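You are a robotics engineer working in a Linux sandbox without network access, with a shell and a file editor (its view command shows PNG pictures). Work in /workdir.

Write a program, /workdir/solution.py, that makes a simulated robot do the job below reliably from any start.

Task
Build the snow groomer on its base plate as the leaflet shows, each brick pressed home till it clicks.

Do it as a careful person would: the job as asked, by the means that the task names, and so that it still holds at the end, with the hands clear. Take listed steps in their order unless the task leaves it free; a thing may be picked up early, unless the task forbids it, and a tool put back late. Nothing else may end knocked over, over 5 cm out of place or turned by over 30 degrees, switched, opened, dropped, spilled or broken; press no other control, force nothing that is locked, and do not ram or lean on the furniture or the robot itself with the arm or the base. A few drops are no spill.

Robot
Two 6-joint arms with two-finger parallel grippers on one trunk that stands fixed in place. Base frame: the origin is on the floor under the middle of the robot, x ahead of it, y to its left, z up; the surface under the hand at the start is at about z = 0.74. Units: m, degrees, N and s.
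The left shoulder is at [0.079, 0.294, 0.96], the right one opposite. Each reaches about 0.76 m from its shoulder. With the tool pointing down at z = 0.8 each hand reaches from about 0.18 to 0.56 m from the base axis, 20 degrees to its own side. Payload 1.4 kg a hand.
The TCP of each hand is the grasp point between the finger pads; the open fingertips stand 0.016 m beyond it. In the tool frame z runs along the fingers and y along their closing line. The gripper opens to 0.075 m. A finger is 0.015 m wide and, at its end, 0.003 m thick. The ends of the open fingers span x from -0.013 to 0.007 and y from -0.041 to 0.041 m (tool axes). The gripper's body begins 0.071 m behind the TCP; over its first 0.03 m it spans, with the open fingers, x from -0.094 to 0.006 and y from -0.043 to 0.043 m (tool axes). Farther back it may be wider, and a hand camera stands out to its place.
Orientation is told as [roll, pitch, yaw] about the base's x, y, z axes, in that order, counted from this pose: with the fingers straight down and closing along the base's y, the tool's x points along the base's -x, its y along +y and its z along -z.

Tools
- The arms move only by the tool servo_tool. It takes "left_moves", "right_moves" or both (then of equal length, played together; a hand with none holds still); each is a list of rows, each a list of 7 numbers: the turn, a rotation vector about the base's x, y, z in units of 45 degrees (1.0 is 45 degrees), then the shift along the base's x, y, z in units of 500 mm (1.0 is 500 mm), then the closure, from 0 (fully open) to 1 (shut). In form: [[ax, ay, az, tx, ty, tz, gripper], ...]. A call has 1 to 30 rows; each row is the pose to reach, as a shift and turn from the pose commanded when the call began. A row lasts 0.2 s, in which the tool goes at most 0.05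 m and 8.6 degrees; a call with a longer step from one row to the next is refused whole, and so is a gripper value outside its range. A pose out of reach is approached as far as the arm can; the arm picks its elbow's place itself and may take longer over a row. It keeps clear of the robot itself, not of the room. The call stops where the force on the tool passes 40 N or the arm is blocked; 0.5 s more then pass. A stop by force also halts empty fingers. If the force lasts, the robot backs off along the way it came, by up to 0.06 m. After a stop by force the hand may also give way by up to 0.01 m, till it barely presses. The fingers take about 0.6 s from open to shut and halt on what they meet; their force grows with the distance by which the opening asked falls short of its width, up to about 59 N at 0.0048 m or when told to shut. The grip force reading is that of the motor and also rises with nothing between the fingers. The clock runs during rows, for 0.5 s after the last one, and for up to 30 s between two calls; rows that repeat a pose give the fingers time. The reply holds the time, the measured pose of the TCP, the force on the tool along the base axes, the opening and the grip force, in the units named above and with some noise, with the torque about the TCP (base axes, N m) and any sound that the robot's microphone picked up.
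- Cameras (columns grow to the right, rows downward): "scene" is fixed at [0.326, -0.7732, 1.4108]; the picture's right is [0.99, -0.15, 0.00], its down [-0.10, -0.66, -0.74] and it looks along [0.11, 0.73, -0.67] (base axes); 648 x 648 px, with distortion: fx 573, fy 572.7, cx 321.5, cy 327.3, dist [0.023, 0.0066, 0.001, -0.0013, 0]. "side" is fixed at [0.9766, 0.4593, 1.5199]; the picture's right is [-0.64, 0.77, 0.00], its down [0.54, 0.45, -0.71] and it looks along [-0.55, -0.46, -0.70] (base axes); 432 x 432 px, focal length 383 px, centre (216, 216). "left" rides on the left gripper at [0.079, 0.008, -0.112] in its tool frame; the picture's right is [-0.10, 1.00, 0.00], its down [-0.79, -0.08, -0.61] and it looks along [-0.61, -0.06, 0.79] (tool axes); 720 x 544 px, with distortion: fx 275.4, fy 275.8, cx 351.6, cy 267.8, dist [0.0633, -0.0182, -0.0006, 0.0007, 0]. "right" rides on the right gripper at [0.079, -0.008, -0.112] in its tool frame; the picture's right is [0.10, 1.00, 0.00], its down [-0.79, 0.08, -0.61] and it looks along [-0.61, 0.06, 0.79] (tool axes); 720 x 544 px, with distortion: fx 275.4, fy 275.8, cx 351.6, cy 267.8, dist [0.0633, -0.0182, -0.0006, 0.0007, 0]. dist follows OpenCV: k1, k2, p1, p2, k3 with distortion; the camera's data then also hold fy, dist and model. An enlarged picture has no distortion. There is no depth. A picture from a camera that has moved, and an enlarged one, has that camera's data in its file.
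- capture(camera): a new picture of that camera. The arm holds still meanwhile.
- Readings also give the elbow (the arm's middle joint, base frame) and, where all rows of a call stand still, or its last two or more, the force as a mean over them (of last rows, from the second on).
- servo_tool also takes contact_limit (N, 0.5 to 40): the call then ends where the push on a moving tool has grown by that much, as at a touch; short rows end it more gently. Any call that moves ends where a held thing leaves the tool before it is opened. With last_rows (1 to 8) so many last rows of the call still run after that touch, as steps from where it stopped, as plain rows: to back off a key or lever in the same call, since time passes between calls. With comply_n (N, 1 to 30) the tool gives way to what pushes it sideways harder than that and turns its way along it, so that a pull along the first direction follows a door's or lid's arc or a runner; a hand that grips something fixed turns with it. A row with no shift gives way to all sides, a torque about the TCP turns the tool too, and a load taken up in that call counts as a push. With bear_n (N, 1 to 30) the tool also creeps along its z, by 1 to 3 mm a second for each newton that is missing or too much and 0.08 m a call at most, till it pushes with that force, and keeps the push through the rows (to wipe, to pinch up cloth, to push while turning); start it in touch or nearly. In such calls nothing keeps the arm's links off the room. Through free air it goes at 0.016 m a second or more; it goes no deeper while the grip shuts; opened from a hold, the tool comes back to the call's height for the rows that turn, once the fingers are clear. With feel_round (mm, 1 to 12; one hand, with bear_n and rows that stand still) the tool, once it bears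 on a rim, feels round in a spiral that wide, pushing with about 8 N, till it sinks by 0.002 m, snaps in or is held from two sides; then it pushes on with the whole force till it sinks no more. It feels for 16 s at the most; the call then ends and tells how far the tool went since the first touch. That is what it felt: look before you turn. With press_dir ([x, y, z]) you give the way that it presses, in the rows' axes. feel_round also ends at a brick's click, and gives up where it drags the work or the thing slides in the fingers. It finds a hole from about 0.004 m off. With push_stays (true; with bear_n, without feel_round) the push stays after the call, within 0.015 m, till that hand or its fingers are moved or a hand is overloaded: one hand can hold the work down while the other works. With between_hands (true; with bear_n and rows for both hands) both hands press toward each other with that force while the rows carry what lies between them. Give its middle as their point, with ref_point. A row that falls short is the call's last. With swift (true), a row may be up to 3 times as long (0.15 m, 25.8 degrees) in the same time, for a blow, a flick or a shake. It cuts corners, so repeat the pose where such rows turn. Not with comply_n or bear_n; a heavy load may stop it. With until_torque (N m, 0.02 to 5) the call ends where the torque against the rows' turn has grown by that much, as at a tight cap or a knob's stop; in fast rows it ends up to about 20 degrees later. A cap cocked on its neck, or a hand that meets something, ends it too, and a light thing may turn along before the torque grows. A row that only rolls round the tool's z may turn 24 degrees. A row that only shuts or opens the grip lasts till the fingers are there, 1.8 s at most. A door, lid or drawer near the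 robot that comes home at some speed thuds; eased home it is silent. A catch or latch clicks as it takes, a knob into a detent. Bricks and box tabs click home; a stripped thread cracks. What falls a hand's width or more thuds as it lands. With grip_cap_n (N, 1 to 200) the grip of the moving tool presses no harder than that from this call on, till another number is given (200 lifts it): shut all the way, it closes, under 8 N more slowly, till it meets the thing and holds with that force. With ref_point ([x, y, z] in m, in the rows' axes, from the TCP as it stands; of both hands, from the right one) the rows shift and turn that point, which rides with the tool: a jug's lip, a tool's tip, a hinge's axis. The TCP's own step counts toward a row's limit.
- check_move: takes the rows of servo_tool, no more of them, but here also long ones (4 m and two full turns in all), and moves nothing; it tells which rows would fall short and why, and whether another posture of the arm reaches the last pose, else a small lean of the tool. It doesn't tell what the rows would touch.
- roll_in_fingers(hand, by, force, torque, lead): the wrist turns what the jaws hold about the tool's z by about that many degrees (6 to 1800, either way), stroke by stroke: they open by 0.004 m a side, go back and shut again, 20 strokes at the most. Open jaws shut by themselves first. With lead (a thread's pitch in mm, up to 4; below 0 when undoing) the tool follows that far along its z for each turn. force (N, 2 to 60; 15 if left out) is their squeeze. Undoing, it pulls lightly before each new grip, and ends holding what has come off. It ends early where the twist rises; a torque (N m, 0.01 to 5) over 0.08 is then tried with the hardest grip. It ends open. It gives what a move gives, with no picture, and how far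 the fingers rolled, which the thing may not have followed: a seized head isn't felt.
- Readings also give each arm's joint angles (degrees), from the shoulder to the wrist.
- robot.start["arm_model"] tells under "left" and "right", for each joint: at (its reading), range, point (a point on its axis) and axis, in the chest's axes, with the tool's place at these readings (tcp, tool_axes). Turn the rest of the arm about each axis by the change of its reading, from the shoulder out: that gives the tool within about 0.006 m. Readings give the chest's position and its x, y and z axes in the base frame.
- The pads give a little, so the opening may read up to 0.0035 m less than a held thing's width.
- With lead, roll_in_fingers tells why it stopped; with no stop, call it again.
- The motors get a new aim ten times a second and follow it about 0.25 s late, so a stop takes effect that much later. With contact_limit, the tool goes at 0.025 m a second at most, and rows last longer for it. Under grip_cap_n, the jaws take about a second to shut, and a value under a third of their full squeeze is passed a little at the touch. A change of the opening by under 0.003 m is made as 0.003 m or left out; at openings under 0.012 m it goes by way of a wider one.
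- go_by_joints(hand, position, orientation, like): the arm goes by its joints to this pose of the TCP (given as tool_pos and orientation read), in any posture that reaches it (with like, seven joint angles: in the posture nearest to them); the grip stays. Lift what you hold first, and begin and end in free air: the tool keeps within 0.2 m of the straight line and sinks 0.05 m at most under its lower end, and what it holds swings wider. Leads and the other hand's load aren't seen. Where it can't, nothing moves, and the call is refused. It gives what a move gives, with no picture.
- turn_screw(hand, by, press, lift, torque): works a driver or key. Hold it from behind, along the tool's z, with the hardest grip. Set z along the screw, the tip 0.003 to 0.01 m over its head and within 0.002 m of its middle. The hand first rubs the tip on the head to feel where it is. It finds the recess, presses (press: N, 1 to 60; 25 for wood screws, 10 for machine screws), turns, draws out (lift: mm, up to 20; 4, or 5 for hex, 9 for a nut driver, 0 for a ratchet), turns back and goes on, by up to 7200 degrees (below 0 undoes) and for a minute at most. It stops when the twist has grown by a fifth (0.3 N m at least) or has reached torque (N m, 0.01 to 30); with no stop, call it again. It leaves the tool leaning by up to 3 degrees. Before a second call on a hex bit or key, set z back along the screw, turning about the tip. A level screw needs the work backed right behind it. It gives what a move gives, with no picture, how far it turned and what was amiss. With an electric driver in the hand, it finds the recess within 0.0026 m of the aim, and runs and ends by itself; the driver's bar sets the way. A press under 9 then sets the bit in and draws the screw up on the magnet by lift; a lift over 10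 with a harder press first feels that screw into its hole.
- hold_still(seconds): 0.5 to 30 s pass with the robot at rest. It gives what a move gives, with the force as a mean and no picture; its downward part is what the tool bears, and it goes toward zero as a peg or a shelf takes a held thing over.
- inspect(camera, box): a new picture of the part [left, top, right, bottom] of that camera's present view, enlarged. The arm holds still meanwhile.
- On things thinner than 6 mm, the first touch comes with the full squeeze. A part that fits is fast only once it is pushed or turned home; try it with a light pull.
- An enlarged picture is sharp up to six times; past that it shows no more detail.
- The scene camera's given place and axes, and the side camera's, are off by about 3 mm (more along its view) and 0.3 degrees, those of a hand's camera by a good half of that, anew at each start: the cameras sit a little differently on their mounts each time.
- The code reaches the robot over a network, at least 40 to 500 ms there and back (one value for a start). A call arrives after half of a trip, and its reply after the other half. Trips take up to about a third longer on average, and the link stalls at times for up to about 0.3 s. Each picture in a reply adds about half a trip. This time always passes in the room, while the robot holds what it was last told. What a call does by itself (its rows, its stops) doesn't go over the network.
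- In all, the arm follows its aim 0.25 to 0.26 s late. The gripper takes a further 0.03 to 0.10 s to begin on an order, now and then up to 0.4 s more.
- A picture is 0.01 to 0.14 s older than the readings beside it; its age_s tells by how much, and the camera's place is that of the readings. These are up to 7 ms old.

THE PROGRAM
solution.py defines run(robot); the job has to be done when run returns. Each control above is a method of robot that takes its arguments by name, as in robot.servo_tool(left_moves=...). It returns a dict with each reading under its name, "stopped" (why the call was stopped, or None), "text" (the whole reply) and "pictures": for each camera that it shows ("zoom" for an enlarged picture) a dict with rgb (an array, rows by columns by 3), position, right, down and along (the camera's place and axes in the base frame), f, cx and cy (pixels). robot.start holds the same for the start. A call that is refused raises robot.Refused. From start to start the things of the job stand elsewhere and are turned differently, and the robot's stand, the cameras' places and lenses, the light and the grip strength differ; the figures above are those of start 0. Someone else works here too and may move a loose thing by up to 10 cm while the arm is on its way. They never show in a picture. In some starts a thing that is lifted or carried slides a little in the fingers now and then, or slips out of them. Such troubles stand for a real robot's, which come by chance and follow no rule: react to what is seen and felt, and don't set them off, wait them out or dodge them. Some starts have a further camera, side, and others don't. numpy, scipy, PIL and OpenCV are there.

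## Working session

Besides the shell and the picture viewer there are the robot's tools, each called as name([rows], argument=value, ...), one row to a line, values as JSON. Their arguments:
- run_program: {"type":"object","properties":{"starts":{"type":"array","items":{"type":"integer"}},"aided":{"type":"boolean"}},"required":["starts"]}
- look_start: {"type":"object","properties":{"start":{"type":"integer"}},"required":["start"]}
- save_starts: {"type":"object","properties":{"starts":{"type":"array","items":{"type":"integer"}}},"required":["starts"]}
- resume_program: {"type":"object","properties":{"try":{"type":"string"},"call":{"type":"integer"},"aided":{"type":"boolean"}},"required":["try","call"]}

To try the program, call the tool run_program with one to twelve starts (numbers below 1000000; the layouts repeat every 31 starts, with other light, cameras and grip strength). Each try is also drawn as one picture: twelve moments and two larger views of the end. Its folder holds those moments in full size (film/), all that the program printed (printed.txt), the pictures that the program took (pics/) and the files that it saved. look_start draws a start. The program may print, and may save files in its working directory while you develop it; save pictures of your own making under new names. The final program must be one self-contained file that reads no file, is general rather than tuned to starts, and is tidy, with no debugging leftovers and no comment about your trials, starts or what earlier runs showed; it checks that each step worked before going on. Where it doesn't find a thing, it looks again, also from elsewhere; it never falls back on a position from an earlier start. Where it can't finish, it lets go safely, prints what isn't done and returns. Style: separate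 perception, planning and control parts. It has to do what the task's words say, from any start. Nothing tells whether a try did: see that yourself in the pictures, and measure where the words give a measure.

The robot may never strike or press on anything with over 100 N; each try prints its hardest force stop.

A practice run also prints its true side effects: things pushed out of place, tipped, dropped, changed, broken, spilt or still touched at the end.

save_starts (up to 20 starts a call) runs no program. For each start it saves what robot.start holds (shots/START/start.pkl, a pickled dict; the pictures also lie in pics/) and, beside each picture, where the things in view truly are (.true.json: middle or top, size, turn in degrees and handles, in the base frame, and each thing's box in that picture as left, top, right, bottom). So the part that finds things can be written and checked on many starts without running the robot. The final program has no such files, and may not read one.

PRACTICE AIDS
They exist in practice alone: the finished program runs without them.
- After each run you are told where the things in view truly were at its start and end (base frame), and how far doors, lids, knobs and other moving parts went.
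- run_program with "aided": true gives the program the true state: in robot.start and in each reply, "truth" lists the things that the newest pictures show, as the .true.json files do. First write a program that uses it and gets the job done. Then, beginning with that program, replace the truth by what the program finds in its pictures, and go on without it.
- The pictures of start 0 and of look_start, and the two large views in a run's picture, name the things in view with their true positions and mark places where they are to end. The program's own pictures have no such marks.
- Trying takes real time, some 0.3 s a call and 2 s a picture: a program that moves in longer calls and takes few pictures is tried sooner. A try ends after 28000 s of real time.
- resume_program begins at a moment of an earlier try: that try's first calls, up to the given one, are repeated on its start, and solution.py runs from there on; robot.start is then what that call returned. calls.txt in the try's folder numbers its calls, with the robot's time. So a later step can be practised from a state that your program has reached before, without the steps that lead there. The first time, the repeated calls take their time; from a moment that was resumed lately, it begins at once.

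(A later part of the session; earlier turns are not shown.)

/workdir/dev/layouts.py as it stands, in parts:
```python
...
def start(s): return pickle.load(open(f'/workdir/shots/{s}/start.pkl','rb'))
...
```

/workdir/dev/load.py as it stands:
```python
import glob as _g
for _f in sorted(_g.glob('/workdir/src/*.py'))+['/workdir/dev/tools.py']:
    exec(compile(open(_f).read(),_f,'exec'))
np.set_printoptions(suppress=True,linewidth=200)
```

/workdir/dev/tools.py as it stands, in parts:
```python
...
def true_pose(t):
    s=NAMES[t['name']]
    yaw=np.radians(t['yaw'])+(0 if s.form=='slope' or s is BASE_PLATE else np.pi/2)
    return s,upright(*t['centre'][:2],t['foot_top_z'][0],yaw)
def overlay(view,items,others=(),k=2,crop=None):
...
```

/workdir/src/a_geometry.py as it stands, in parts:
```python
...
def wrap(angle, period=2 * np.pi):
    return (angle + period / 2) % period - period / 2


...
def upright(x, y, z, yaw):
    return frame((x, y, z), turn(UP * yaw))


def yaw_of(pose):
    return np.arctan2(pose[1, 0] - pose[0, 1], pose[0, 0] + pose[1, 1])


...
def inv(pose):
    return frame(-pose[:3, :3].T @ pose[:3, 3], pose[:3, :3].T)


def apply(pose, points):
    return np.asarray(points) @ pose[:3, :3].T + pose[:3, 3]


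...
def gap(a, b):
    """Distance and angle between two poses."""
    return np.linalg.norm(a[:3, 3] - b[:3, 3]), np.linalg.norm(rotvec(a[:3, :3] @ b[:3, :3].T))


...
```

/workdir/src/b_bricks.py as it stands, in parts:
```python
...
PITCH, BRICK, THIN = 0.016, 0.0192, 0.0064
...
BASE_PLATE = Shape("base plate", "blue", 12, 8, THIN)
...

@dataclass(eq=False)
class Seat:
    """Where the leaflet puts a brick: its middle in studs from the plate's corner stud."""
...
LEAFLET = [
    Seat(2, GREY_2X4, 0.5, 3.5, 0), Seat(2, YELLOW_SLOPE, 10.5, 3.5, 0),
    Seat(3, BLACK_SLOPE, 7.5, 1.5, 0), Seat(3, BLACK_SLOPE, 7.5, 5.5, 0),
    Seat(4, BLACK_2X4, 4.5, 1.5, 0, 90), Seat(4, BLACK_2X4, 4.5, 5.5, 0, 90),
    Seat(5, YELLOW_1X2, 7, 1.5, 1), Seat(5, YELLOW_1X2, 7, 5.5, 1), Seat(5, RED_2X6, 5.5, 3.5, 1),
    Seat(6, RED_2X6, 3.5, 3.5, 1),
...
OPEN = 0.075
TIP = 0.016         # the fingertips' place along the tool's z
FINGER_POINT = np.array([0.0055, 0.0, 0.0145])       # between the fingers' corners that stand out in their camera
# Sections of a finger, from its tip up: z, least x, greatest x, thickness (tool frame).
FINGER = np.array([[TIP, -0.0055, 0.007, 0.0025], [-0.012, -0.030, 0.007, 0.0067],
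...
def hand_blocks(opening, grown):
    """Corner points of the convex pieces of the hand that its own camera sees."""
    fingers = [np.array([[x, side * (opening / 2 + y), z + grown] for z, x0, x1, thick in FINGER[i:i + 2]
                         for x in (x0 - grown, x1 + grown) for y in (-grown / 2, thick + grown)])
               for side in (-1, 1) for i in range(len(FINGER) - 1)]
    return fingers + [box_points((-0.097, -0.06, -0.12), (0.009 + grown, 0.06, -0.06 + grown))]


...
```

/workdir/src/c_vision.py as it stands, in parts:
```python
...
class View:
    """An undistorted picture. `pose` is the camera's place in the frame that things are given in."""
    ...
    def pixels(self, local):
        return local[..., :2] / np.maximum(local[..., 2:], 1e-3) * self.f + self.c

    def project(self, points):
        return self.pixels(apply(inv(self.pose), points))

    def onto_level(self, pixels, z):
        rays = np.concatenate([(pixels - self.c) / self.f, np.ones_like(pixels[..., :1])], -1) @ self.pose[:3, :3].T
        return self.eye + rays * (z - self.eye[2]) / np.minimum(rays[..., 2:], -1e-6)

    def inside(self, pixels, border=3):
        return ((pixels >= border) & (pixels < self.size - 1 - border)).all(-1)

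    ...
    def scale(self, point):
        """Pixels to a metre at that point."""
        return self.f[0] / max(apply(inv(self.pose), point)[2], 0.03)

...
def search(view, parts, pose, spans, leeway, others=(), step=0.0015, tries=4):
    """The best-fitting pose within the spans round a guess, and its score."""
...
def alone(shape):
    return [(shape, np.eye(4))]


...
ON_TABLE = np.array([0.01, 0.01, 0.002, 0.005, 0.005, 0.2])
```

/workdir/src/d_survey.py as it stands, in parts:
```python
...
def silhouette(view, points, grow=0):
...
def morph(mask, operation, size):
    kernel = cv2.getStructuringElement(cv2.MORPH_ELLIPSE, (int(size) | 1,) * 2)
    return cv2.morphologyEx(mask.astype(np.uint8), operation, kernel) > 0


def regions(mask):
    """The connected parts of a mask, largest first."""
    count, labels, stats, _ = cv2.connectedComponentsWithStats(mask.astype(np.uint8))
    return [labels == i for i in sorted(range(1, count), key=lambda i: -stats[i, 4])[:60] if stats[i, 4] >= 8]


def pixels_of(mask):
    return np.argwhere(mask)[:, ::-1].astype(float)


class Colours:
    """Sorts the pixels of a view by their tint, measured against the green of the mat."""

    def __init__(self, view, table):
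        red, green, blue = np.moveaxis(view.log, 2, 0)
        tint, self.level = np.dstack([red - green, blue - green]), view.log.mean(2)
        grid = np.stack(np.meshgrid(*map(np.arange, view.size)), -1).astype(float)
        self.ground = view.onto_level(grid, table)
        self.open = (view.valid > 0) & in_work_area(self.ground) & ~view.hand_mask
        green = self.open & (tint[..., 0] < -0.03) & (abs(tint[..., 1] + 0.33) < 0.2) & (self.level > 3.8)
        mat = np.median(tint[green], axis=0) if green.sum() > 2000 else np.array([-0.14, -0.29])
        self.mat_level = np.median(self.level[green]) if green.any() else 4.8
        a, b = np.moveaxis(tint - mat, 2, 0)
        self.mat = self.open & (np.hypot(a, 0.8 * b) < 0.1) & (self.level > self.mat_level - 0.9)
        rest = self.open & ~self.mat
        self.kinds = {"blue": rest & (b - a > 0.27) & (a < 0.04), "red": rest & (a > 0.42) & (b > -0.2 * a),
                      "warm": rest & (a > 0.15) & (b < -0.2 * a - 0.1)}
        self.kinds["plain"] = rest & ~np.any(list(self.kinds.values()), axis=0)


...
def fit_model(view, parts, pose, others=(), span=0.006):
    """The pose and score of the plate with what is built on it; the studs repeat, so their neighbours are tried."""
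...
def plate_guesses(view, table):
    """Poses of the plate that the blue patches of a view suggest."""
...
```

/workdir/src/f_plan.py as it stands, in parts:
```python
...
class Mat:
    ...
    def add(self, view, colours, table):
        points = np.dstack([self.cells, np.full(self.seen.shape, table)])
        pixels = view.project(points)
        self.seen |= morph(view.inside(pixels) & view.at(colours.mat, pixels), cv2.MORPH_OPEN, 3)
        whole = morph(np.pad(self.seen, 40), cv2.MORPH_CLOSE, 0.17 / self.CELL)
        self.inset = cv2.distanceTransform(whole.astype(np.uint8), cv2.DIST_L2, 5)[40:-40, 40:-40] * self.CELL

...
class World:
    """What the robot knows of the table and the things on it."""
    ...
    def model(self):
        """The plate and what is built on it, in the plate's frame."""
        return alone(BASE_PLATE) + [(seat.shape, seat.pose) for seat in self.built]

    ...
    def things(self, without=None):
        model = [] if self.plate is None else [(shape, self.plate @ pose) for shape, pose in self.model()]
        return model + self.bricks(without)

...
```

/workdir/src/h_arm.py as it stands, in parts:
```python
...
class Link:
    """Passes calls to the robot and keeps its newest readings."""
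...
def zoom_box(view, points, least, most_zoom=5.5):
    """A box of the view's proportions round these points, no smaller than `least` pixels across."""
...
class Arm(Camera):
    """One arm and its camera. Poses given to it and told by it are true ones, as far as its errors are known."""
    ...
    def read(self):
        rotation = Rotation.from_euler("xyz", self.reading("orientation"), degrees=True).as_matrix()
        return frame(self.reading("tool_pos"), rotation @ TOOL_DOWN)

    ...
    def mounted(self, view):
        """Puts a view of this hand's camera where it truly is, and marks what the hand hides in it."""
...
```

```bash
cd /workdir; cat > dev/logs.py <<'E'
# offline helpers (exec after load.py)
def load_log(run):
    L=pickle.load(open(run+'/log.pkl','rb'))
    for n,a,r in L:
        for p in r.get('pictures',{}).values():
            if p['rgb'].ndim<3: p['rgb']=cv2.imdecode(p['rgb'],1)
    return L
class _R: pass
def walk(L,values=None):
    """yields index,name,args,view(mounted) for each picture call; arms in walk.arms"""
    r=_R();r.start=L[0][2];link=Link.__new__(Link);link.robot=r;link.readings=dict(r.start)
    arms={n:Arm(link,n) for n in('left','right')};walk.arms=arms;walk.link=link
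    vals=values or ([x[2] for x in L if x[0]=='values'] or [{}])[-1]
    for n,v in vals.items(): arms[n].model.values=v;arms[n].model.leeway=np.array([.03,.03,.01,.02,.02,.2])
    for i,(n,a,rep) in enumerate(L):
        if n in('start','values'): continue
        link.readings.update(rep)
        if n in('capture','inspect'):
            v=View(rep['pictures'][a['camera'] if n=='capture' else 'zoom'])
            if a['camera'] in arms: arms[a['camera']].mounted(v)
            yield i,n,a,v
def start_truth(L):
    t=L[0][2]['truth'];t=t['things'] if isinstance(t,dict) else t
    return [true_pose(x) for x in t]
E
cat > /tmp/v.py <<'E'
exec(open('/workdir/dev/load.py').read());exec(open('/workdir/dev/logs.py').read())
L=load_log('runs/013_start55');W=[];Z=[]
for i,n,a,v in walk(L):
    if n=='capture': W.append(v.rgb[:,:,::-1])
    elif a['box'][2]-a['box'][0]<140: Z.append(v.rgb[:,:,::-1])
print(len(W),len(Z))
r=lambda x:cv2.resize(x,(480,362))
cv2.imwrite('view/a.png',np.vstack([np.hstack([r(W[i]) for i in(6,7,14,15)]),np.hstack([r(z) for z in Z[:4]])]))
E
python3 /tmp/v.py
```

```text
17 4
```

View /workdir/view/a.png

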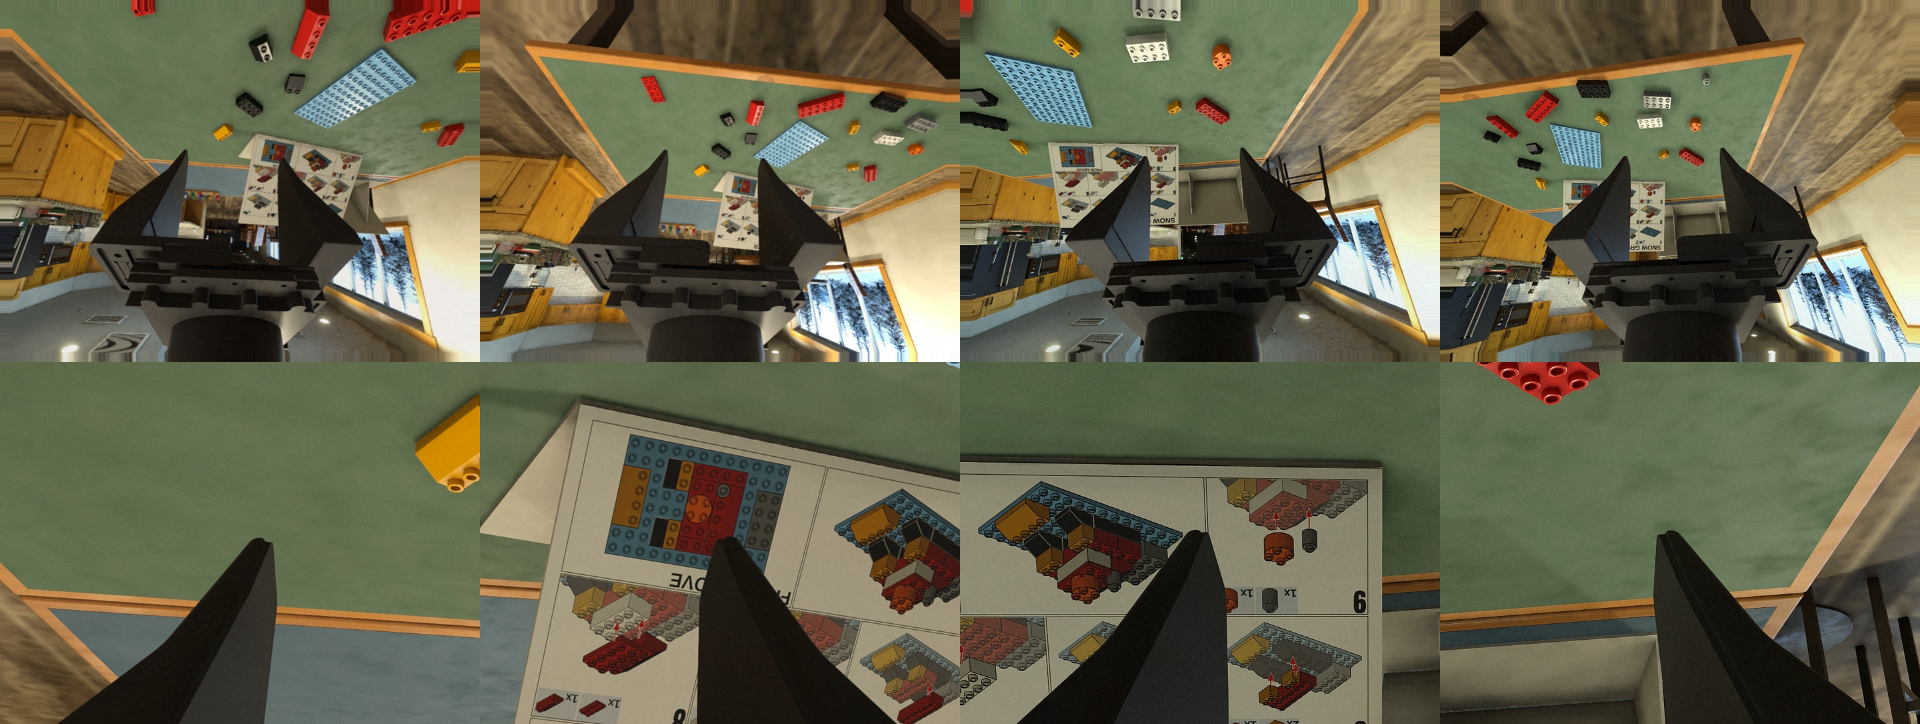

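```bash
cd /workdir; python3 - <<'E'
s=open('src/e_calib.py').read()
s=s.replace('''@dataclass
class Sighting:''','''def find_fingertips(views, mount, opening):
    """The middle between the open fingers' corners in the camera's frame, from pictures with differing backgrounds."""
    lens, across = views[0], np.array([0, opening / 2 + FINGER_POINT_OUT, 0])
    grey = np.median([view.rgb.mean(2) for view in views], axis=0).astype(np.float32)
    rays = []
    for side in (-1, 1):
        guess = lens.pixels(apply(inv(mount), FINGER_POINT + side * across))
        patch = cv2.resize(cv2.getRectSubPix(grey, (41, 41), tuple(guess)), None, fx=5, fy=5,
                           interpolation=cv2.INTER_CUBIC)
        finger, ground = np.percentile(patch[150:], 10), np.median(patch[:100])
        dark = regions(patch < (finger + ground) / 2)
        if ground < 1.5 * finger or not dark:
            return None
        ways = np.array([[0.42 * side, -0.91], [-0.82 * side, -0.57]])
        corner = np.linalg.solve(ways, (pixels_of(dark[0]) @ ways.T).max(0))
        rays.append(np.r_[(guess + (corner - 102) / 5 - lens.c) / lens.f, 1])
    depths = np.linalg.lstsq(np.c_[-rays[0], rays[1]], 2 * across @ mount[:3, :3], rcond=None)[0]
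    middle = depths @ rays / 2
    return middle if np.linalg.norm(apply(mount, middle) - FINGER_POINT) < 0.012 else None


@dataclass
class Sighting:''')
open('src/e_calib.py','w').write(s)
s=open('src/b_bricks.py').read()
s=s.replace("# Sections of a finger","FINGER_POINT_OUT = 0.0                                # how far each of these corners lies outside its pad\n# Sections of a finger")
open('src/b_bricks.py','w').write(s)
E
cat > /tmp/f.py <<'E'
exec(open('/workdir/dev/load.py').read());exec(open('/workdir/dev/logs.py').read())
import sys;sys.path.insert(0,'/workdir/dev');import layouts
X=[]
for s in range(31):
    r=_R();r.start=layouts.start(s)
    for c in('left','right'):
        a=Arm(Link(r),c);m=find_fingertips([a.lens],a.model.mount,a.opening)
        if m is not None: X.append(apply(a.model.mount,m)*1e3)
X=np.array(X);print(len(X),np.median(X,0).round(2),X.mean(0).round(2),X.std(0).round(2));print(X[:12].round(1))
for s in(54,55,34):
    L=load_log(f'runs/013_start{s}');V={'left':[],'right':[],'scene':[]}
    for i,n,a,v in walk(L):
        if n=='capture':V[a['camera']].append(v)
    for c in('left','right'):
        a=walk.arms[c];f=lambda vs:(lambda m:None if m is None else (apply(a.model.mount,m)*1e3).round(1).tolist())(find_fingertips(vs,a.model.mount,.0749))
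        print(s,c,f(V[c][:6]),[f([v]) for v in V[c][:4]],(a.model.values[9:12]@a.model.mount[:3,:3].T*1e3).round(1))
E
python3 /tmp/f.py
```

```text
52 [ 8.33  0.37 13.22] [ 8.58  0.17 13.41] [2.02 1.27 3.47]
[[ 7.4  0.9 12.2]
 [ 8.   0.  15.1]
 [ 9.3  1.8 10.3]
 [ 8.5 -0.3 13. ]
 [ 9.2  1.1 10.2]
 [11.5  0.8 11.6]
 [ 7.2  0.6 14.2]
 [ 7.6 -0.7 12.6]
 [ 6.6  1.4 11.7]
 [ 7.5 -1.9 15.9]
 [ 9.8  1.7 12.2]
 [10.2 -1.5 13.7]]
54 left [9.0, -1.4, 11.5] [[8.7, -1.3, 11.5], [7.7, 1.6, 24.1], [11.6, -1.0, 13.8], [9.8, -1.5, 11.1]] [ 0.8 -0.4  0.2]
54 right [7.2, 0.6, 13.6] [[5.1, -0.4, 18.0], None, [7.7, 4.4, 23.8], [7.2, 0.6, 13.5]] [ 2.7 -0.5 -2.4]
55 left [8.5, -0.9, 13.0] [[8.5, -0.9, 13.2], None, [9.9, -0.3, 11.5], [8.6, -0.8, 12.9]] [ 0.5  0.6 -1. ]
55 right [6.5, -0.6, 16.5] [[6.5, -0.7, 16.4], [1.0, -3.3, 21.5], [8.0, 0.1, 13.3], [8.4, 0.4, 14.6]] [-0.6  1.4 -0.5]
34 left [4.5, -1.7, 15.7] [[4.6, -1.7, 15.5], [8.9, 0.1, 11.6], [4.5, -1.7, 15.8], [3.0, -3.1, 19.9]] [ 2.5  0.7 -0.6]
34 right [8.7, 0.6, 13.2] [[9.1, 0.7, 12.7], [9.0, 0.7, 12.5], [8.3, 0.8, 14.1], [6.0, 3.2, 21.0]] [ 0.7 -0.1  0.8]
```

```bash
cd /workdir; python3 - <<'E'
s=open('src/e_calib.py').read()
a=s.index("def find_fingertips");b=s.index("@dataclass\nclass Sighting")
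s=s[:a]+'''def finger_corner(view, guess, side):
    """The pixel of a finger's corner, or None unless it stands out against plain ground."""
    grey = cv2.getRectSubPix(view.rgb.mean(2).astype(np.float32), (41, 41), tuple(guess))
    patch = cv2.resize(grey, None, fx=5, fy=5, interpolation=cv2.INTER_CUBIC)
    finger, ground = np.percentile(patch[150:], 10), np.median(patch[:100])
    dark = regions(patch < (finger + ground) / 2)
    if not dark or ground < 1.5 * finger:
        return None
    ways = np.array([[0.42 * side, -0.91], [-0.82 * side, -0.57]])
    corner = np.linalg.solve(ways, (pixels_of(dark[0]) @ ways.T).max(0))
    near = np.linalg.norm(np.stack(np.meshgrid(*[np.arange(205)] * 2), -1) - corner, axis=2) < 55
    around = patch[near & ~morph(dark[0], cv2.MORPH_DILATE, 25)]
    if len(around) < 3000 or np.percentile(around, 97) > 1.3 * np.percentile(around, 3):
        return None
    return guess + (corner - 102) / 5


def find_fingertips(views, mount, opening):
    """The middle between the open fingers' corners in the camera's frame, or None."""
    lens, across, rays = views[0], np.array([0, opening / 2, 0]), []
    for side in (-1, 1):
        guess = lens.pixels(apply(inv(mount), FINGER_POINT + side * across))
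        corners = [c for c in (finger_corner(view, guess, side) for view in views) if c is not None]
        if not corners:
            return None
        rays.append(np.r_[(np.median(corners, axis=0) - lens.c) / lens.f, 1])
    depths = np.linalg.lstsq(np.c_[-rays[0], rays[1]], 2 * across @ mount[:3, :3], rcond=None)[0]
    middle = depths @ rays / 2
    return middle if np.linalg.norm(apply(mount, middle) - FINGER_POINT) < 0.012 else None


'''+s[b:]
open('src/e_calib.py','w').write(s)
s=open('src/b_bricks.py').read()
import re
s=re.sub(r"FINGER_POINT_OUT.*\n","",s).replace("[0.0055, 0.0, 0.0145]","[0.0082, 0.0, 0.0133]")
open('src/b_bricks.py','w').write(s)
E
python3 /tmp/f.py | cut -c1-170 | grep -v "^ \["
```

```text
29 [ 8.79  0.43 12.28] [ 9.16  0.22 12.62] [2.73 1.37 3.78]
[[ 7.4  0.9 12.3]
54 left [9.3, -1.4, 11.2] [[8.8, -1.3, 11.4], None, None, None] [ 0.8 -0.4  0.2]
54 right [7.1, 0.6, 13.6] [None, None, None, [7.1, 0.6, 13.5]] [ 2.7 -0.5 -2.4]
55 left [10.3, -0.2, 11.4] [[8.5, -0.9, 13.2], None, None, None] [ 0.5  0.6 -1. ]
55 right [7.9, 0.0, 13.4] [None, None, None, None] [-0.6  1.4 -0.5]
34 left [4.5, -1.6, 15.9] [[4.5, -1.7, 15.6], None, None, None] [ 2.5  0.7 -0.6]
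34 right [8.6, 0.5, 13.2] [None, [9.0, 0.7, 12.6], None, None] [ 0.7 -0.1  0.8]
```

```bash
cd /workdir; cat > /tmp/v.py <<'E'
exec(open('/workdir/dev/load.py').read());exec(open('/workdir/dev/logs.py').read())
L=load_log('runs/013_start55');rows={}
for i,n,a,v in walk(L):
    if n=='capture' and a['camera']!='scene':
        arm=walk.arms[a['camera']]
        for side in(-1,1):
            g=v.pixels(apply(inv(arm.model.mount),FINGER_POINT+[0,side*.0375,0]));c=finger_corner(v,g,side)
            im=cv2.resize(cv2.getRectSubPix(v.rgb[:,:,::-1].copy(),(41,41),tuple(g)),None,fx=4,fy=4,interpolation=cv2.INTER_CUBIC);im=(255*(im/255)**.7).astype(np.uint8)
            if c is not None: cv2.circle(im,tuple(np.round((c-g+20.5)*4-.5).astype(int)),2,(0,0,255),-1)
            rows.setdefault((a['camera'],side),[]).append(im)
cv2.imwrite('view/a.png',np.vstack([np.hstack(r) for r in rows.values()]))
E
python3 /tmp/v.py
```

```text
(no output)
```

View /workdir/view/a.png

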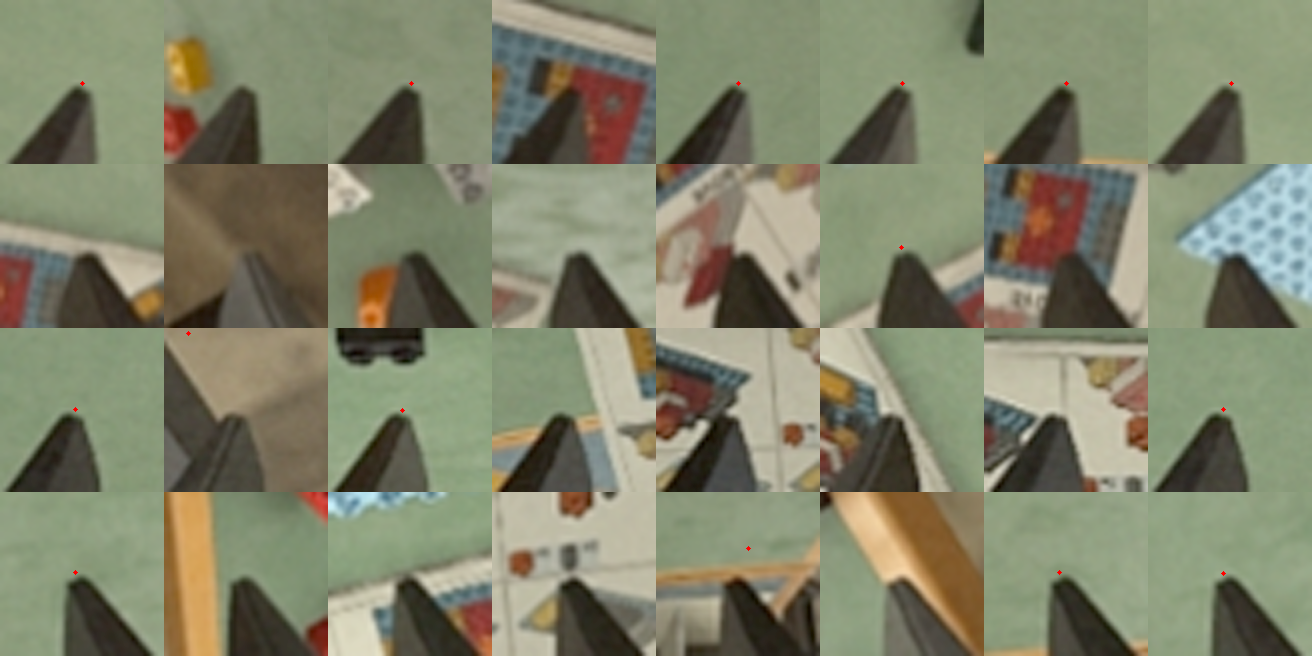

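```bash
cd /workdir; python3 - <<'E'
s=open('src/e_calib.py').read()
a=s.index("def finger_corner");b=s.index("def find_fingertips")
s=s[:a]+'''def finger_corner(view, guess):
    """The pixel of a finger's corner, or None unless it stands out as a dark wedge against plain ground."""
    grey = cv2.getRectSubPix(view.rgb.mean(2).astype(np.float32), (41, 41), tuple(guess))
    patch = cv2.resize(grey, None, fx=5, fy=5, interpolation=cv2.INTER_CUBIC)
    finger, ground = np.percentile(patch[150:], 10), np.median(patch[:100])
    dark = regions(patch < (finger + ground) / 2)
    if not dark or ground < 1.5 * finger:
        return None
    column, row = pixels_of(dark[0]).T
    corner = np.array([column[row < row.min() + 12].mean(), row.min()])
    distance = np.linalg.norm(np.stack(np.meshgrid(*[np.arange(205)] * 2), -1) - corner, axis=2)
    around = patch[(distance < 35) & ~morph(dark[0], cv2.MORPH_DILATE, 21)]
    if not 0.12 < dark[0][distance < 35].mean() < 0.27 or np.percentile(around, 97) > 1.25 * np.percentile(around, 3):
        return None
    return guess + (corner - 102) / 5


'''+s[b:].replace("finger_corner(view, guess, side)","finger_corner(view, guess)")
open('src/e_calib.py','w').write(s)
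E
python3 /tmp/f.py | cut -c1-170 | grep -v "^ \["
```

```text
0 nan nan nan
[]
54 left None [None, None, None, None] [ 0.8 -0.4  0.2]
54 right None [None, None, None, None] [ 2.7 -0.5 -2.4]
55 left None [None, None, None, None] [ 0.5  0.6 -1. ]
55 right [3.2, -1.6, 14.8] [None, None, None, None] [-0.6  1.4 -0.5]
34 left None [None, None, None, None] [ 2.5  0.7 -0.6]
34 right [9.8, 0.5, 10.2] [None, None, None, None] [ 0.7 -0.1  0.8]
numpy/_core/fromnumeric.py:3860: RuntimeWarning: Mean of empty slice.
  return _methods._mean(a, axis=axis, dtype=dtype,
numpy/_core/_methods.py:144: RuntimeWarning: invalid value encountered in scalar divide
  ret = ret.dtype.type(ret / rcount)
/tmp/f.py:9: RuntimeWarning: Mean of empty slice.
  X=np.array(X);print(len(X),np.median(X,0).round(2),X.mean(0).round(2),X.std(0).round(2));print(X[:12].round(1))
numpy/_core/_methods.py:222: RuntimeWarning: Degrees of freedom <= 0 for slice
  ret = _var(a, axis=axis, dtype=dtype, out=out, ddof=ddof,
numpy/_core/_methods.py:180: RuntimeWarning: invalid value encountered in divide
  arrmean = um.true_divide(arrmean, div, out=arrmean,
numpy/_core/_methods.py:214: RuntimeWarning: invalid value encountered in scalar divide
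  ret = ret.dtype.type(ret / rcount)
```

```bash
cd /workdir; sed -i 's/if not 0.12 < dark\[0\]\[distance < 35\].mean() < 0.27 or/if not 0.2 < dark[0][distance < 35].mean() < 0.34 or/' src/e_calib.py; cat > /tmp/g.py <<'E'
exec(open('/workdir/dev/load.py').read());exec(open('/workdir/dev/logs.py').read())
src=open('/workdir/src/e_calib.py').read().replace("    if not 0.2 <","    print(round(dark[0][distance < 35].mean(),2),round(np.percentile(around, 97)/np.percentile(around, 3),2),((corner-102)/5).round(1),end=' ')\n    if not 0.2 <");exec(src)
L=load_log('runs/013_start55')
for i,n,a,v in walk(L):
    if n=='capture' and a['camera']!='scene':
        arm=walk.arms[a['camera']]
        for side in(-1,1):
            g=v.pixels(apply(inv(arm.model.mount),FINGER_POINT+[0,side*.0375,0]));c=finger_corner(v,g)
        print()
E
python3 /tmp/g.py
```

```text
0.28 1.06 [-0.9  1.2] 0.31 1.92 [1.3 1.8] 
0.3 1.31 [-0.8  1.4] 0.19 1.16 [-6.9 11.6] 
0.3 1.1 [-0.8  1.4] 0.32 1.14 [1.4 1.4] 
0.26 2.61 [ 2.1 -3.6] 0.32 1.35 [1.3 1.8] 
0.26 1.07 [-1.   1.2] 0.34 2.08 [-3.9 -0.2] 
0.27 1.07 [-0.9  1.2] 0.32 1.13 [1.3 1.6] 
0.28 1.06 [-0.9  1.2] 0.34 1.87 [0.6 1.2] 
0.28 1.08 [-0.8  1.2] 0.33 1.61 [1.2 2.2] 
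0.31 1.09 [-3.  1.] 0.3 1.16 [-0.3  0.6] 
0.25 1.11 [-19.8 -16.4] 0.3 1.11 [-0.4  1. ] 
0.31 1.11 [-3.1  1.2] 0.25 2.27 [-0.4  0.2] 
0.3 1.32 [-3.1  1. ] 0.32 3.75 [-0.2  0.8] 
0.45 1.11 [-18.1 -16.2] 0.15 1.37 [6.5 0.8] 
0.09 2.03 [-16.6 -10.2] Traceback (most recent call last):
  File "/tmp/g.py", line 8, in <module>
    g=v.pixels(apply(inv(arm.model.mount),FINGER_POINT+[0,side*.0375,0]));c=finger_corner(v,g)
                                                                            ~~~~~~~~~~~~~^^^^^
  File "<string>", line 56, in finger_corner
    return _quantile_unchecked(
        a, q, axis, out, overwrite_input, method, keepdims, weights)
    return _ureduce(a,
                    func=_quantile_ureduce_func,
    ...<5 lines>...
                    overwrite_input=overwrite_input,
                    method=method)
    r = func(a, **kwargs)
    result = _quantile(arr,
                       quantiles=q,
    ...<2 lines>...
                       out=out,
                       weights=wgt)
    slices_having_nans = np.isnan(arr[-1, ...])
                                  ~~~^^^^^^^^^
IndexError: index -1 is out of bounds for axis 0 with size 0
```

```bash
cd /workdir; python3 - <<'E'
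s=open('src/e_calib.py').read()
a=s.index("    if not 0.2 < dark");b=s.index("def find_fingertips")
s=s[:a]+'''    if abs(corner - 102).max() > 50 or not 0.24 < dark[0][distance < 35].mean() < 0.36:
        return None
    return guess + (corner - 102) / 5 if np.percentile(around, 97) < 1.35 * np.percentile(around, 3) else None


'''+s[b:]
open('src/e_calib.py','w').write(s)
E
python3 /tmp/f.py 2>&1| cut -c1-170 | grep -v "^ \["
```

```text
30 [9.24 0.23 9.83] [9.38 0.18 9.74] [1.01 1.14 1.6 ]
[[ 8.3  0.9  9.5]
54 left [10.4, -1.4, 7.9] [[9.6, -1.2, 8.8], None, None, None] [ 0.8 -0.4  0.2]
54 right [8.0, 0.5, 10.9] [[8.0, 0.5, 10.9], None, None, [8.1, 0.5, 10.9]] [ 2.7 -0.5 -2.4]
55 left [9.4, -0.8, 10.4] [[9.4, -0.7, 10.4], None, None, None] [ 0.5  0.6 -1. ]
55 right [8.8, 0.1, 10.8] [None, None, [8.8, 0.1, 10.8], None] [-0.6  1.4 -0.5]
34 left [5.4, -1.6, 13.4] [[5.4, -1.6, 13.3], None, [5.2, -1.6, 13.5], None] [ 2.5  0.7 -0.6]
34 right [9.4, 0.5, 11.1] [None, None, [9.3, 0.5, 11.1], [9.5, 0.6, 11.6]] [ 0.7 -0.1  0.8]
```

```bash
cd /workdir; sed -i 's/lens, across, rays = views\[0\], np.array(\[0, opening \/ 2, 0\]), \[\]/lens, across, rays = views[0], np.array([0, (opening + FINGER[0, 3]) \/ 2, 0]), []/' src/e_calib.py; python3 /tmp/f.py 2>&1| cut -c1-170 | head -1
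cat >> src/d_survey.py <<'E'


KINDS = {"red": "red", "yellow": "warm", "orange": "warm", "black": "plain", "grey": "plain", "white": "plain"}
SHADES = {"black": -1.05, "grey": 0.0, "white": 0.55}      # log brightness against the mat's


@dataclass(eq=False)
class Find:
    """A brick seen in a view; `shade` tells black, grey and white ones of one shape apart."""
    shape: Shape
    pose: np.ndarray
    score: float
    shade: float


def covered(view, things, grow):
    """The pixels on which these things, given as (shape, pose), show."""
    mask = np.zeros(view.valid.shape, bool)
    for shape, pose in things:
        mask |= silhouette(view, apply(pose, shape.outline), grow * view.scale(pose[:3, 3]))
    return mask


def patches(view, colours, known, grow):
    """The patches on the mat that the known things don't account for, as (kind of colour, mask)."""
    taken, found = covered(view, known, grow), []
    calm = colours.mat | taken | view.hand_mask
    for kind in ("red", "warm", "plain"):
        for patch in regions(morph(colours.kinds[kind] & ~taken, cv2.MORPH_OPEN, 3)):
            ground = colours.ground[patch]
            per_mm = view.scale(ground.mean(0)) / 1000
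            ring = morph(patch, cv2.MORPH_DILATE, 9 + 8 * per_mm) & ~morph(patch, cv2.MORPH_DILATE, 5)
            thick = cv2.distanceTransform(patch.astype(np.uint8), cv2.DIST_L2, 3).max() + 0.5
            if (80 < patch.sum() / per_mm ** 2 < 16000 and thick / per_mm > 3.5 and np.ptp(ground, axis=0).max() < 0.3
                    and colours.mat[ring].mean() > 0.25 and calm[ring].mean() > 0.4):
                found.append((kind, patch))
    return found


def shade_of(view, colours, shape, pose):
    mask = silhouette(view, apply(pose, shape.corners)) & colours.open
    ring = morph(mask, cv2.MORPH_DILATE, 0.03 * view.scale(pose[:3, 3])) & colours.mat
    mask = morph(mask, cv2.MORPH_ERODE, 3)
    ground = np.percentile(colours.level[ring], 70) if ring.any() else colours.mat_level
    return np.percentile(colours.level[mask], 35) - ground if mask.any() else 0.0


def fit_patch(view, colours, patch, shapes, table, others):
    """The brick, of these shapes and standing on the table, that fits a patch best."""
    ground = view.onto_level(pixels_of(patch), table + BRICK / 2)
    middle, extent = ground.mean(0), np.linalg.norm(ground - ground.mean(0), axis=1).max()
    finds = []
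    for shape in shapes:
        guess = upright(*view.onto_level(pixels_of(patch).mean(0), table + shape.height / 2)[:2], table, 0)
        span = np.clip(extent - shape.radius, 0.008, 0.03)
        whirl = 0 if len(shape.studs) == 1 else shape.period / 2
        pose, score = search(view, alone(shape), guess, [span, span, 0, 0, 0, whirl], ON_TABLE, others, step=0.002)
        mask = silhouette(view, apply(pose, shape.corners)) & colours.open
        if mask.any():
            score += 0.3 * (mask[patch].mean() - 1) - 0.8 * colours.mat[mask].mean()
            finds.append(Find(shape, pose, score, shade_of(view, colours, shape, pose)))
    return max(finds, key=lambda find: find.score, default=None)


def distinct(shapes):
    """One of each build of brick, whatever its colour."""
    return list({(shape.form, shape.height, *shape.half): shape for shape in shapes}.values())


def find_bricks(camera, world, shapes):
    """Bricks of these shapes that a camera sees and the world doesn't know of yet."""
    wide = camera.look()
    colours = Colours(wide, world.table)
    world.mat.add(wide, colours, world.table)
    spots = [wide.onto_level(pixels_of(patch), world.table + BRICK / 2)
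             for kind, patch in patches(wide, colours, world.things(), 0.009)
             if any(KINDS[shape.colour] == kind for shape in shapes)]
    spots, finds = sorted(spots, key=lambda spot: np.linalg.norm(spot[0] - wide.eye)), []
    while spots:
        view = camera.look(spots[0], wide.scale(spots[0][0]) * 0.33)
        shown = [spot is spots[0] or view.inside(view.project(spot), 12).all() for spot in spots]
        middles = np.array([spot.mean(0) for spot, seen in zip(spots, shown) if seen])
        spots = [spot for spot, seen in zip(spots, shown) if not seen]
        close, tried = Colours(view, world.table, colours), np.zeros(view.valid.shape, bool)
        for _ in range(3):
            known = world.things() + [(find.shape, find.pose) for find in finds]
            for kind, patch in patches(view, close, known, 0.004):
                middle = view.onto_level(pixels_of(patch).mean(0), world.table + BRICK / 2)
                if tried[patch].mean() < 0.9 and np.linalg.norm(middles - middle, axis=1).min() < 0.05:
                    fitting = distinct(shape for shape in shapes if KINDS[shape.colour] == kind)
                    find = fit_patch(view, close, patch, fitting, world.table, known)
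                    if find and find.score > 0.2:
                        finds.append(find)
                    else:
                        tried |= patch
    return finds
E
python3 - <<'E'
s=open('/workdir/src/d_survey.py').read()
s=s.replace('''    def __init__(self, view, table):
        red, green''','''    def __init__(self, view, table, like=None):
        red, green''').replace('''        mat = np.median(tint[green], axis=0) if green.sum() > 2000 else np.array([-0.14, -0.29])
        self.mat_level = np.median(self.level[green]) if green.any() else 4.8
        a, b = np.moveaxis(tint - mat, 2, 0)
''','''        if green.sum() > 5000:
            self.mat_tint, self.mat_level = np.median(tint[green], axis=0), np.median(self.level[green])
        else:
            self.mat_tint, self.mat_level = (like.mat_tint, like.mat_level) if like else ((-0.14, -0.29), 4.8)
        a, b = np.moveaxis(tint - self.mat_tint, 2, 0)
''')
open('/workdir/src/d_survey.py','w').write(s)
E
cat >> dev/logs.py <<'E'
class FakeCam:
    """a camera made of a wide view and its zoom tiles"""
    def __init__(s,wide,tiles,name):
        s.wide=wide;s.name=name;s.n=0;s.k=k=3 if name=='scene' else 4;W,H=wide.size
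        big=cv2.resize(wide.rgb,(W*k,H*k),interpolation=cv2.INTER_CUBIC);s.f=wide.f*k;s.c=(wide.c+.5)*k-.5
        for t in tiles:
            sc=s.f/t.f;M=np.array([[sc[0],0,s.c[0]-sc[0]*t.c[0]],[0,sc[1],s.c[1]-sc[1]*t.c[1]]])
            cv2.warpAffine(t.rgb,M,(W*k,H*k),big,cv2.INTER_CUBIC,cv2.BORDER_TRANSPARENT)
        s.big=big;s.views=[]
    def look(s,points=None,least=0):
        if points is None: return s.wide
        s.n+=1;b=np.array(zoom_box(s.wide,points,least))*s.k;sc=s.wide.size[0]/(b[2]-b[0])
        im=cv2.resize(s.big[b[1]:b[3],b[0]:b[2]],None,fx=sc,fy=sc,interpolation=cv2.INTER_AREA if sc<1 else cv2.INTER_CUBIC);c=(s.c-b[:2]+.5)*sc-.5;T=s.wide.told
        v=View(dict(rgb=im,f=s.f[0]*sc,fy=s.f[1]*sc,cx=c[0],cy=c[1],position=T[:3,3],right=T[:3,0],down=T[:3,1],along=T[:3,2]));v.pose=s.wide.pose;v.blockers=s.wide.blockers
        if s.name!='scene': v.hand_mask=np.any([silhouette(v,apply(s.wide.tool,b)) for b in hand_blocks(OPEN,.004)],axis=0)
        s.views.append(v);return v
def fake_cams(L):
    G=[]
    for i,n,a,v in walk(L):
        if n=='capture': G.append((v,[],a['camera']))
        else: G[-1][1].append(v)
    return [FakeCam(*g) for g in G if len(g[1])>=8]
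E
cat > /tmp/s.py <<'E'
exec(open('/workdir/dev/load.py').read());exec(open('/workdir/dev/logs.py').read())
import sys,time
SH=[s.shape for s in LEAFLET];ims=[]
for run in sys.argv[1:]:
    L=load_log(run);T=start_truth(L);cams=fake_cams(L)
    for c in cams:
        w=World();g=list(plate_guesses(c.wide,.74));P0=T[0][1]
        w.plate=min(g,key=lambda g:gap(g,P0)[0]) if g else P0
        w.plate=fit_model(c.look(apply(w.plate,BASE_PLATE.corners*1.2),100),alone(BASE_PLATE),w.plate)[0]
        t=time.time();F=find_bricks(c,w,SH);out=[];bad=[]
        for f in F:
            k,p=min(T,key=lambda x:gap(x[1],f.pose)[0]);ok=distinct([k,f.shape])==[f.shape] and gap(p,f.pose)[0]<.03 and (len(k.studs)==1 or abs(wrap(yaw_of(p)-yaw_of(f.pose),k.period))<.1)
            (out if ok else bad).append((k,f,gap(p,f.pose)[0]))
        print(run[-3:],c.name,'zooms',c.n,'t%.0f'%(time.time()-t),'ok',len(out),'min %.2f'%min([f.score for k,f,d in out] or [0]),'maxd %.0f'%max([d*1e3 for k,f,d in out] or [0]),' '.join('%s%.1f'%(k.colour[0],f.shade) for k,f,d in sorted(out,key=lambda x:x[1].shade) if KINDS[k.colour]=='plain' and k.form=='box'),'BAD',[(k.name,f.shape.name,round(f.score,2),round(d*1e3)) for k,f,d in bad])
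        ims.append(cv2.resize(overlay(c.wide,[(alone(f.shape),f.pose) for f in F],k=1),(640,484))[:300 if c.name!='scene' else 300])
ims=ims[:9];cv2.imwrite('view/a.png',np.vstack([np.hstack(ims[i:i+3]) for i in range(0,len(ims)-2,3)]))
E
python3 /tmp/s.py runs/013_start55 runs/013_start54 runs/013_start34
```

```text
31 [ 7.13  0.22 13.88] [ 7.19  0.09 13.59] [1.26 1.15 2.05]
t55 right zooms 4 t19 ok 9 min 0.45 maxd 28 b-1.4 BAD [('yellow 1x2 brick', 'yellow 1x2 brick', np.float64(0.41), 25)]
t55 right zooms 12 t28 ok 14 min 0.66 maxd 26 b-1.4 b-1.3 g-0.3 w0.1 BAD []
t55 left zooms 3 t12 ok 8 min 0.44 maxd 26 b-1.5 w0.2 g0.4 BAD [('yellow 2x4 slope', 'yellow 2x4 slope', np.float64(0.6), 31), ('black 2x4 brick', 'black 2x2 slope', np.float64(0.36), 26)]
t55 left zooms 7 t22 ok 13 min 0.63 maxd 25 b-1.5 b-1.3 g-0.4 w0.1 BAD [('yellow 2x4 slope', 'yellow 2x4 slope', np.float64(0.22), 30)]
t55 scene zooms 7 t14 ok 13 min 0.60 maxd 6 b-1.1 b-0.8 g-0.2 w0.3 BAD []
t54 right zooms 5 t10 ok 7 min 0.42 maxd 14 b-1.4 BAD []
t54 right zooms 10 t23 ok 13 min 0.60 maxd 15 b-1.5 b-1.5 g-0.5 w0.2 BAD [('orange round brick', 'yellow 1x2 brick', np.float64(0.41), 9)]
t54 left zooms 3 t10 ok 6 min 0.44 maxd 19  BAD [('black 2x4 brick', 'black 2x2 slope', np.float64(0.33), 22), ('black 2x4 brick', 'black 2x2 slope', np.float64(0.3), 21)]
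t54 left zooms 10 t24 ok 14 min 0.39 maxd 12 b-1.4 g-0.2 w0.3 BAD []
t54 scene zooms 8 t19 ok 12 min 0.62 maxd 4 b-1.3 b-1.1 w0.6 BAD []
t34 right zooms 5 t18 ok 6 min 0.66 maxd 15 b-1.5 b-1.4 BAD []
t34 right zooms 10 t22 ok 12 min 0.64 maxd 15 b-1.5 b-1.4 BAD []
t34 left zooms 5 t7 ok 3 min 0.74 maxd 19 b-1.5 b-1.4 BAD []
t34 left zooms 9 t18 ok 11 min 0.43 maxd 23 b-1.5 b-1.4 g-0.1 w0.5 BAD [('orange round brick', 'black 2x2 slope', np.float64(0.45), 9)]
t34 scene zooms 8 t14 ok 14 min 0.63 maxd 11 b-0.9 b-0.4 g0.1 w0.6 BAD []
```

```bash
cd /workdir; sed -i 's/\[0.0082, 0.0, 0.0133\]/[0.0071, 0.0, 0.0138]/' src/b_bricks.py; grep -n FINGER_POINT src/b_bricks.py
cp /tmp/s.py dev/test_survey.py; ls src
```

```text
111:FINGER_POINT = np.array([0.0071, 0.0, 0.0138])       # between the fingers' corners that stand out in their camera
a_geometry.py
b_bricks.py
c_vision.py
d_survey.py
e_calib.py
f_plan.py
h_arm.py
```

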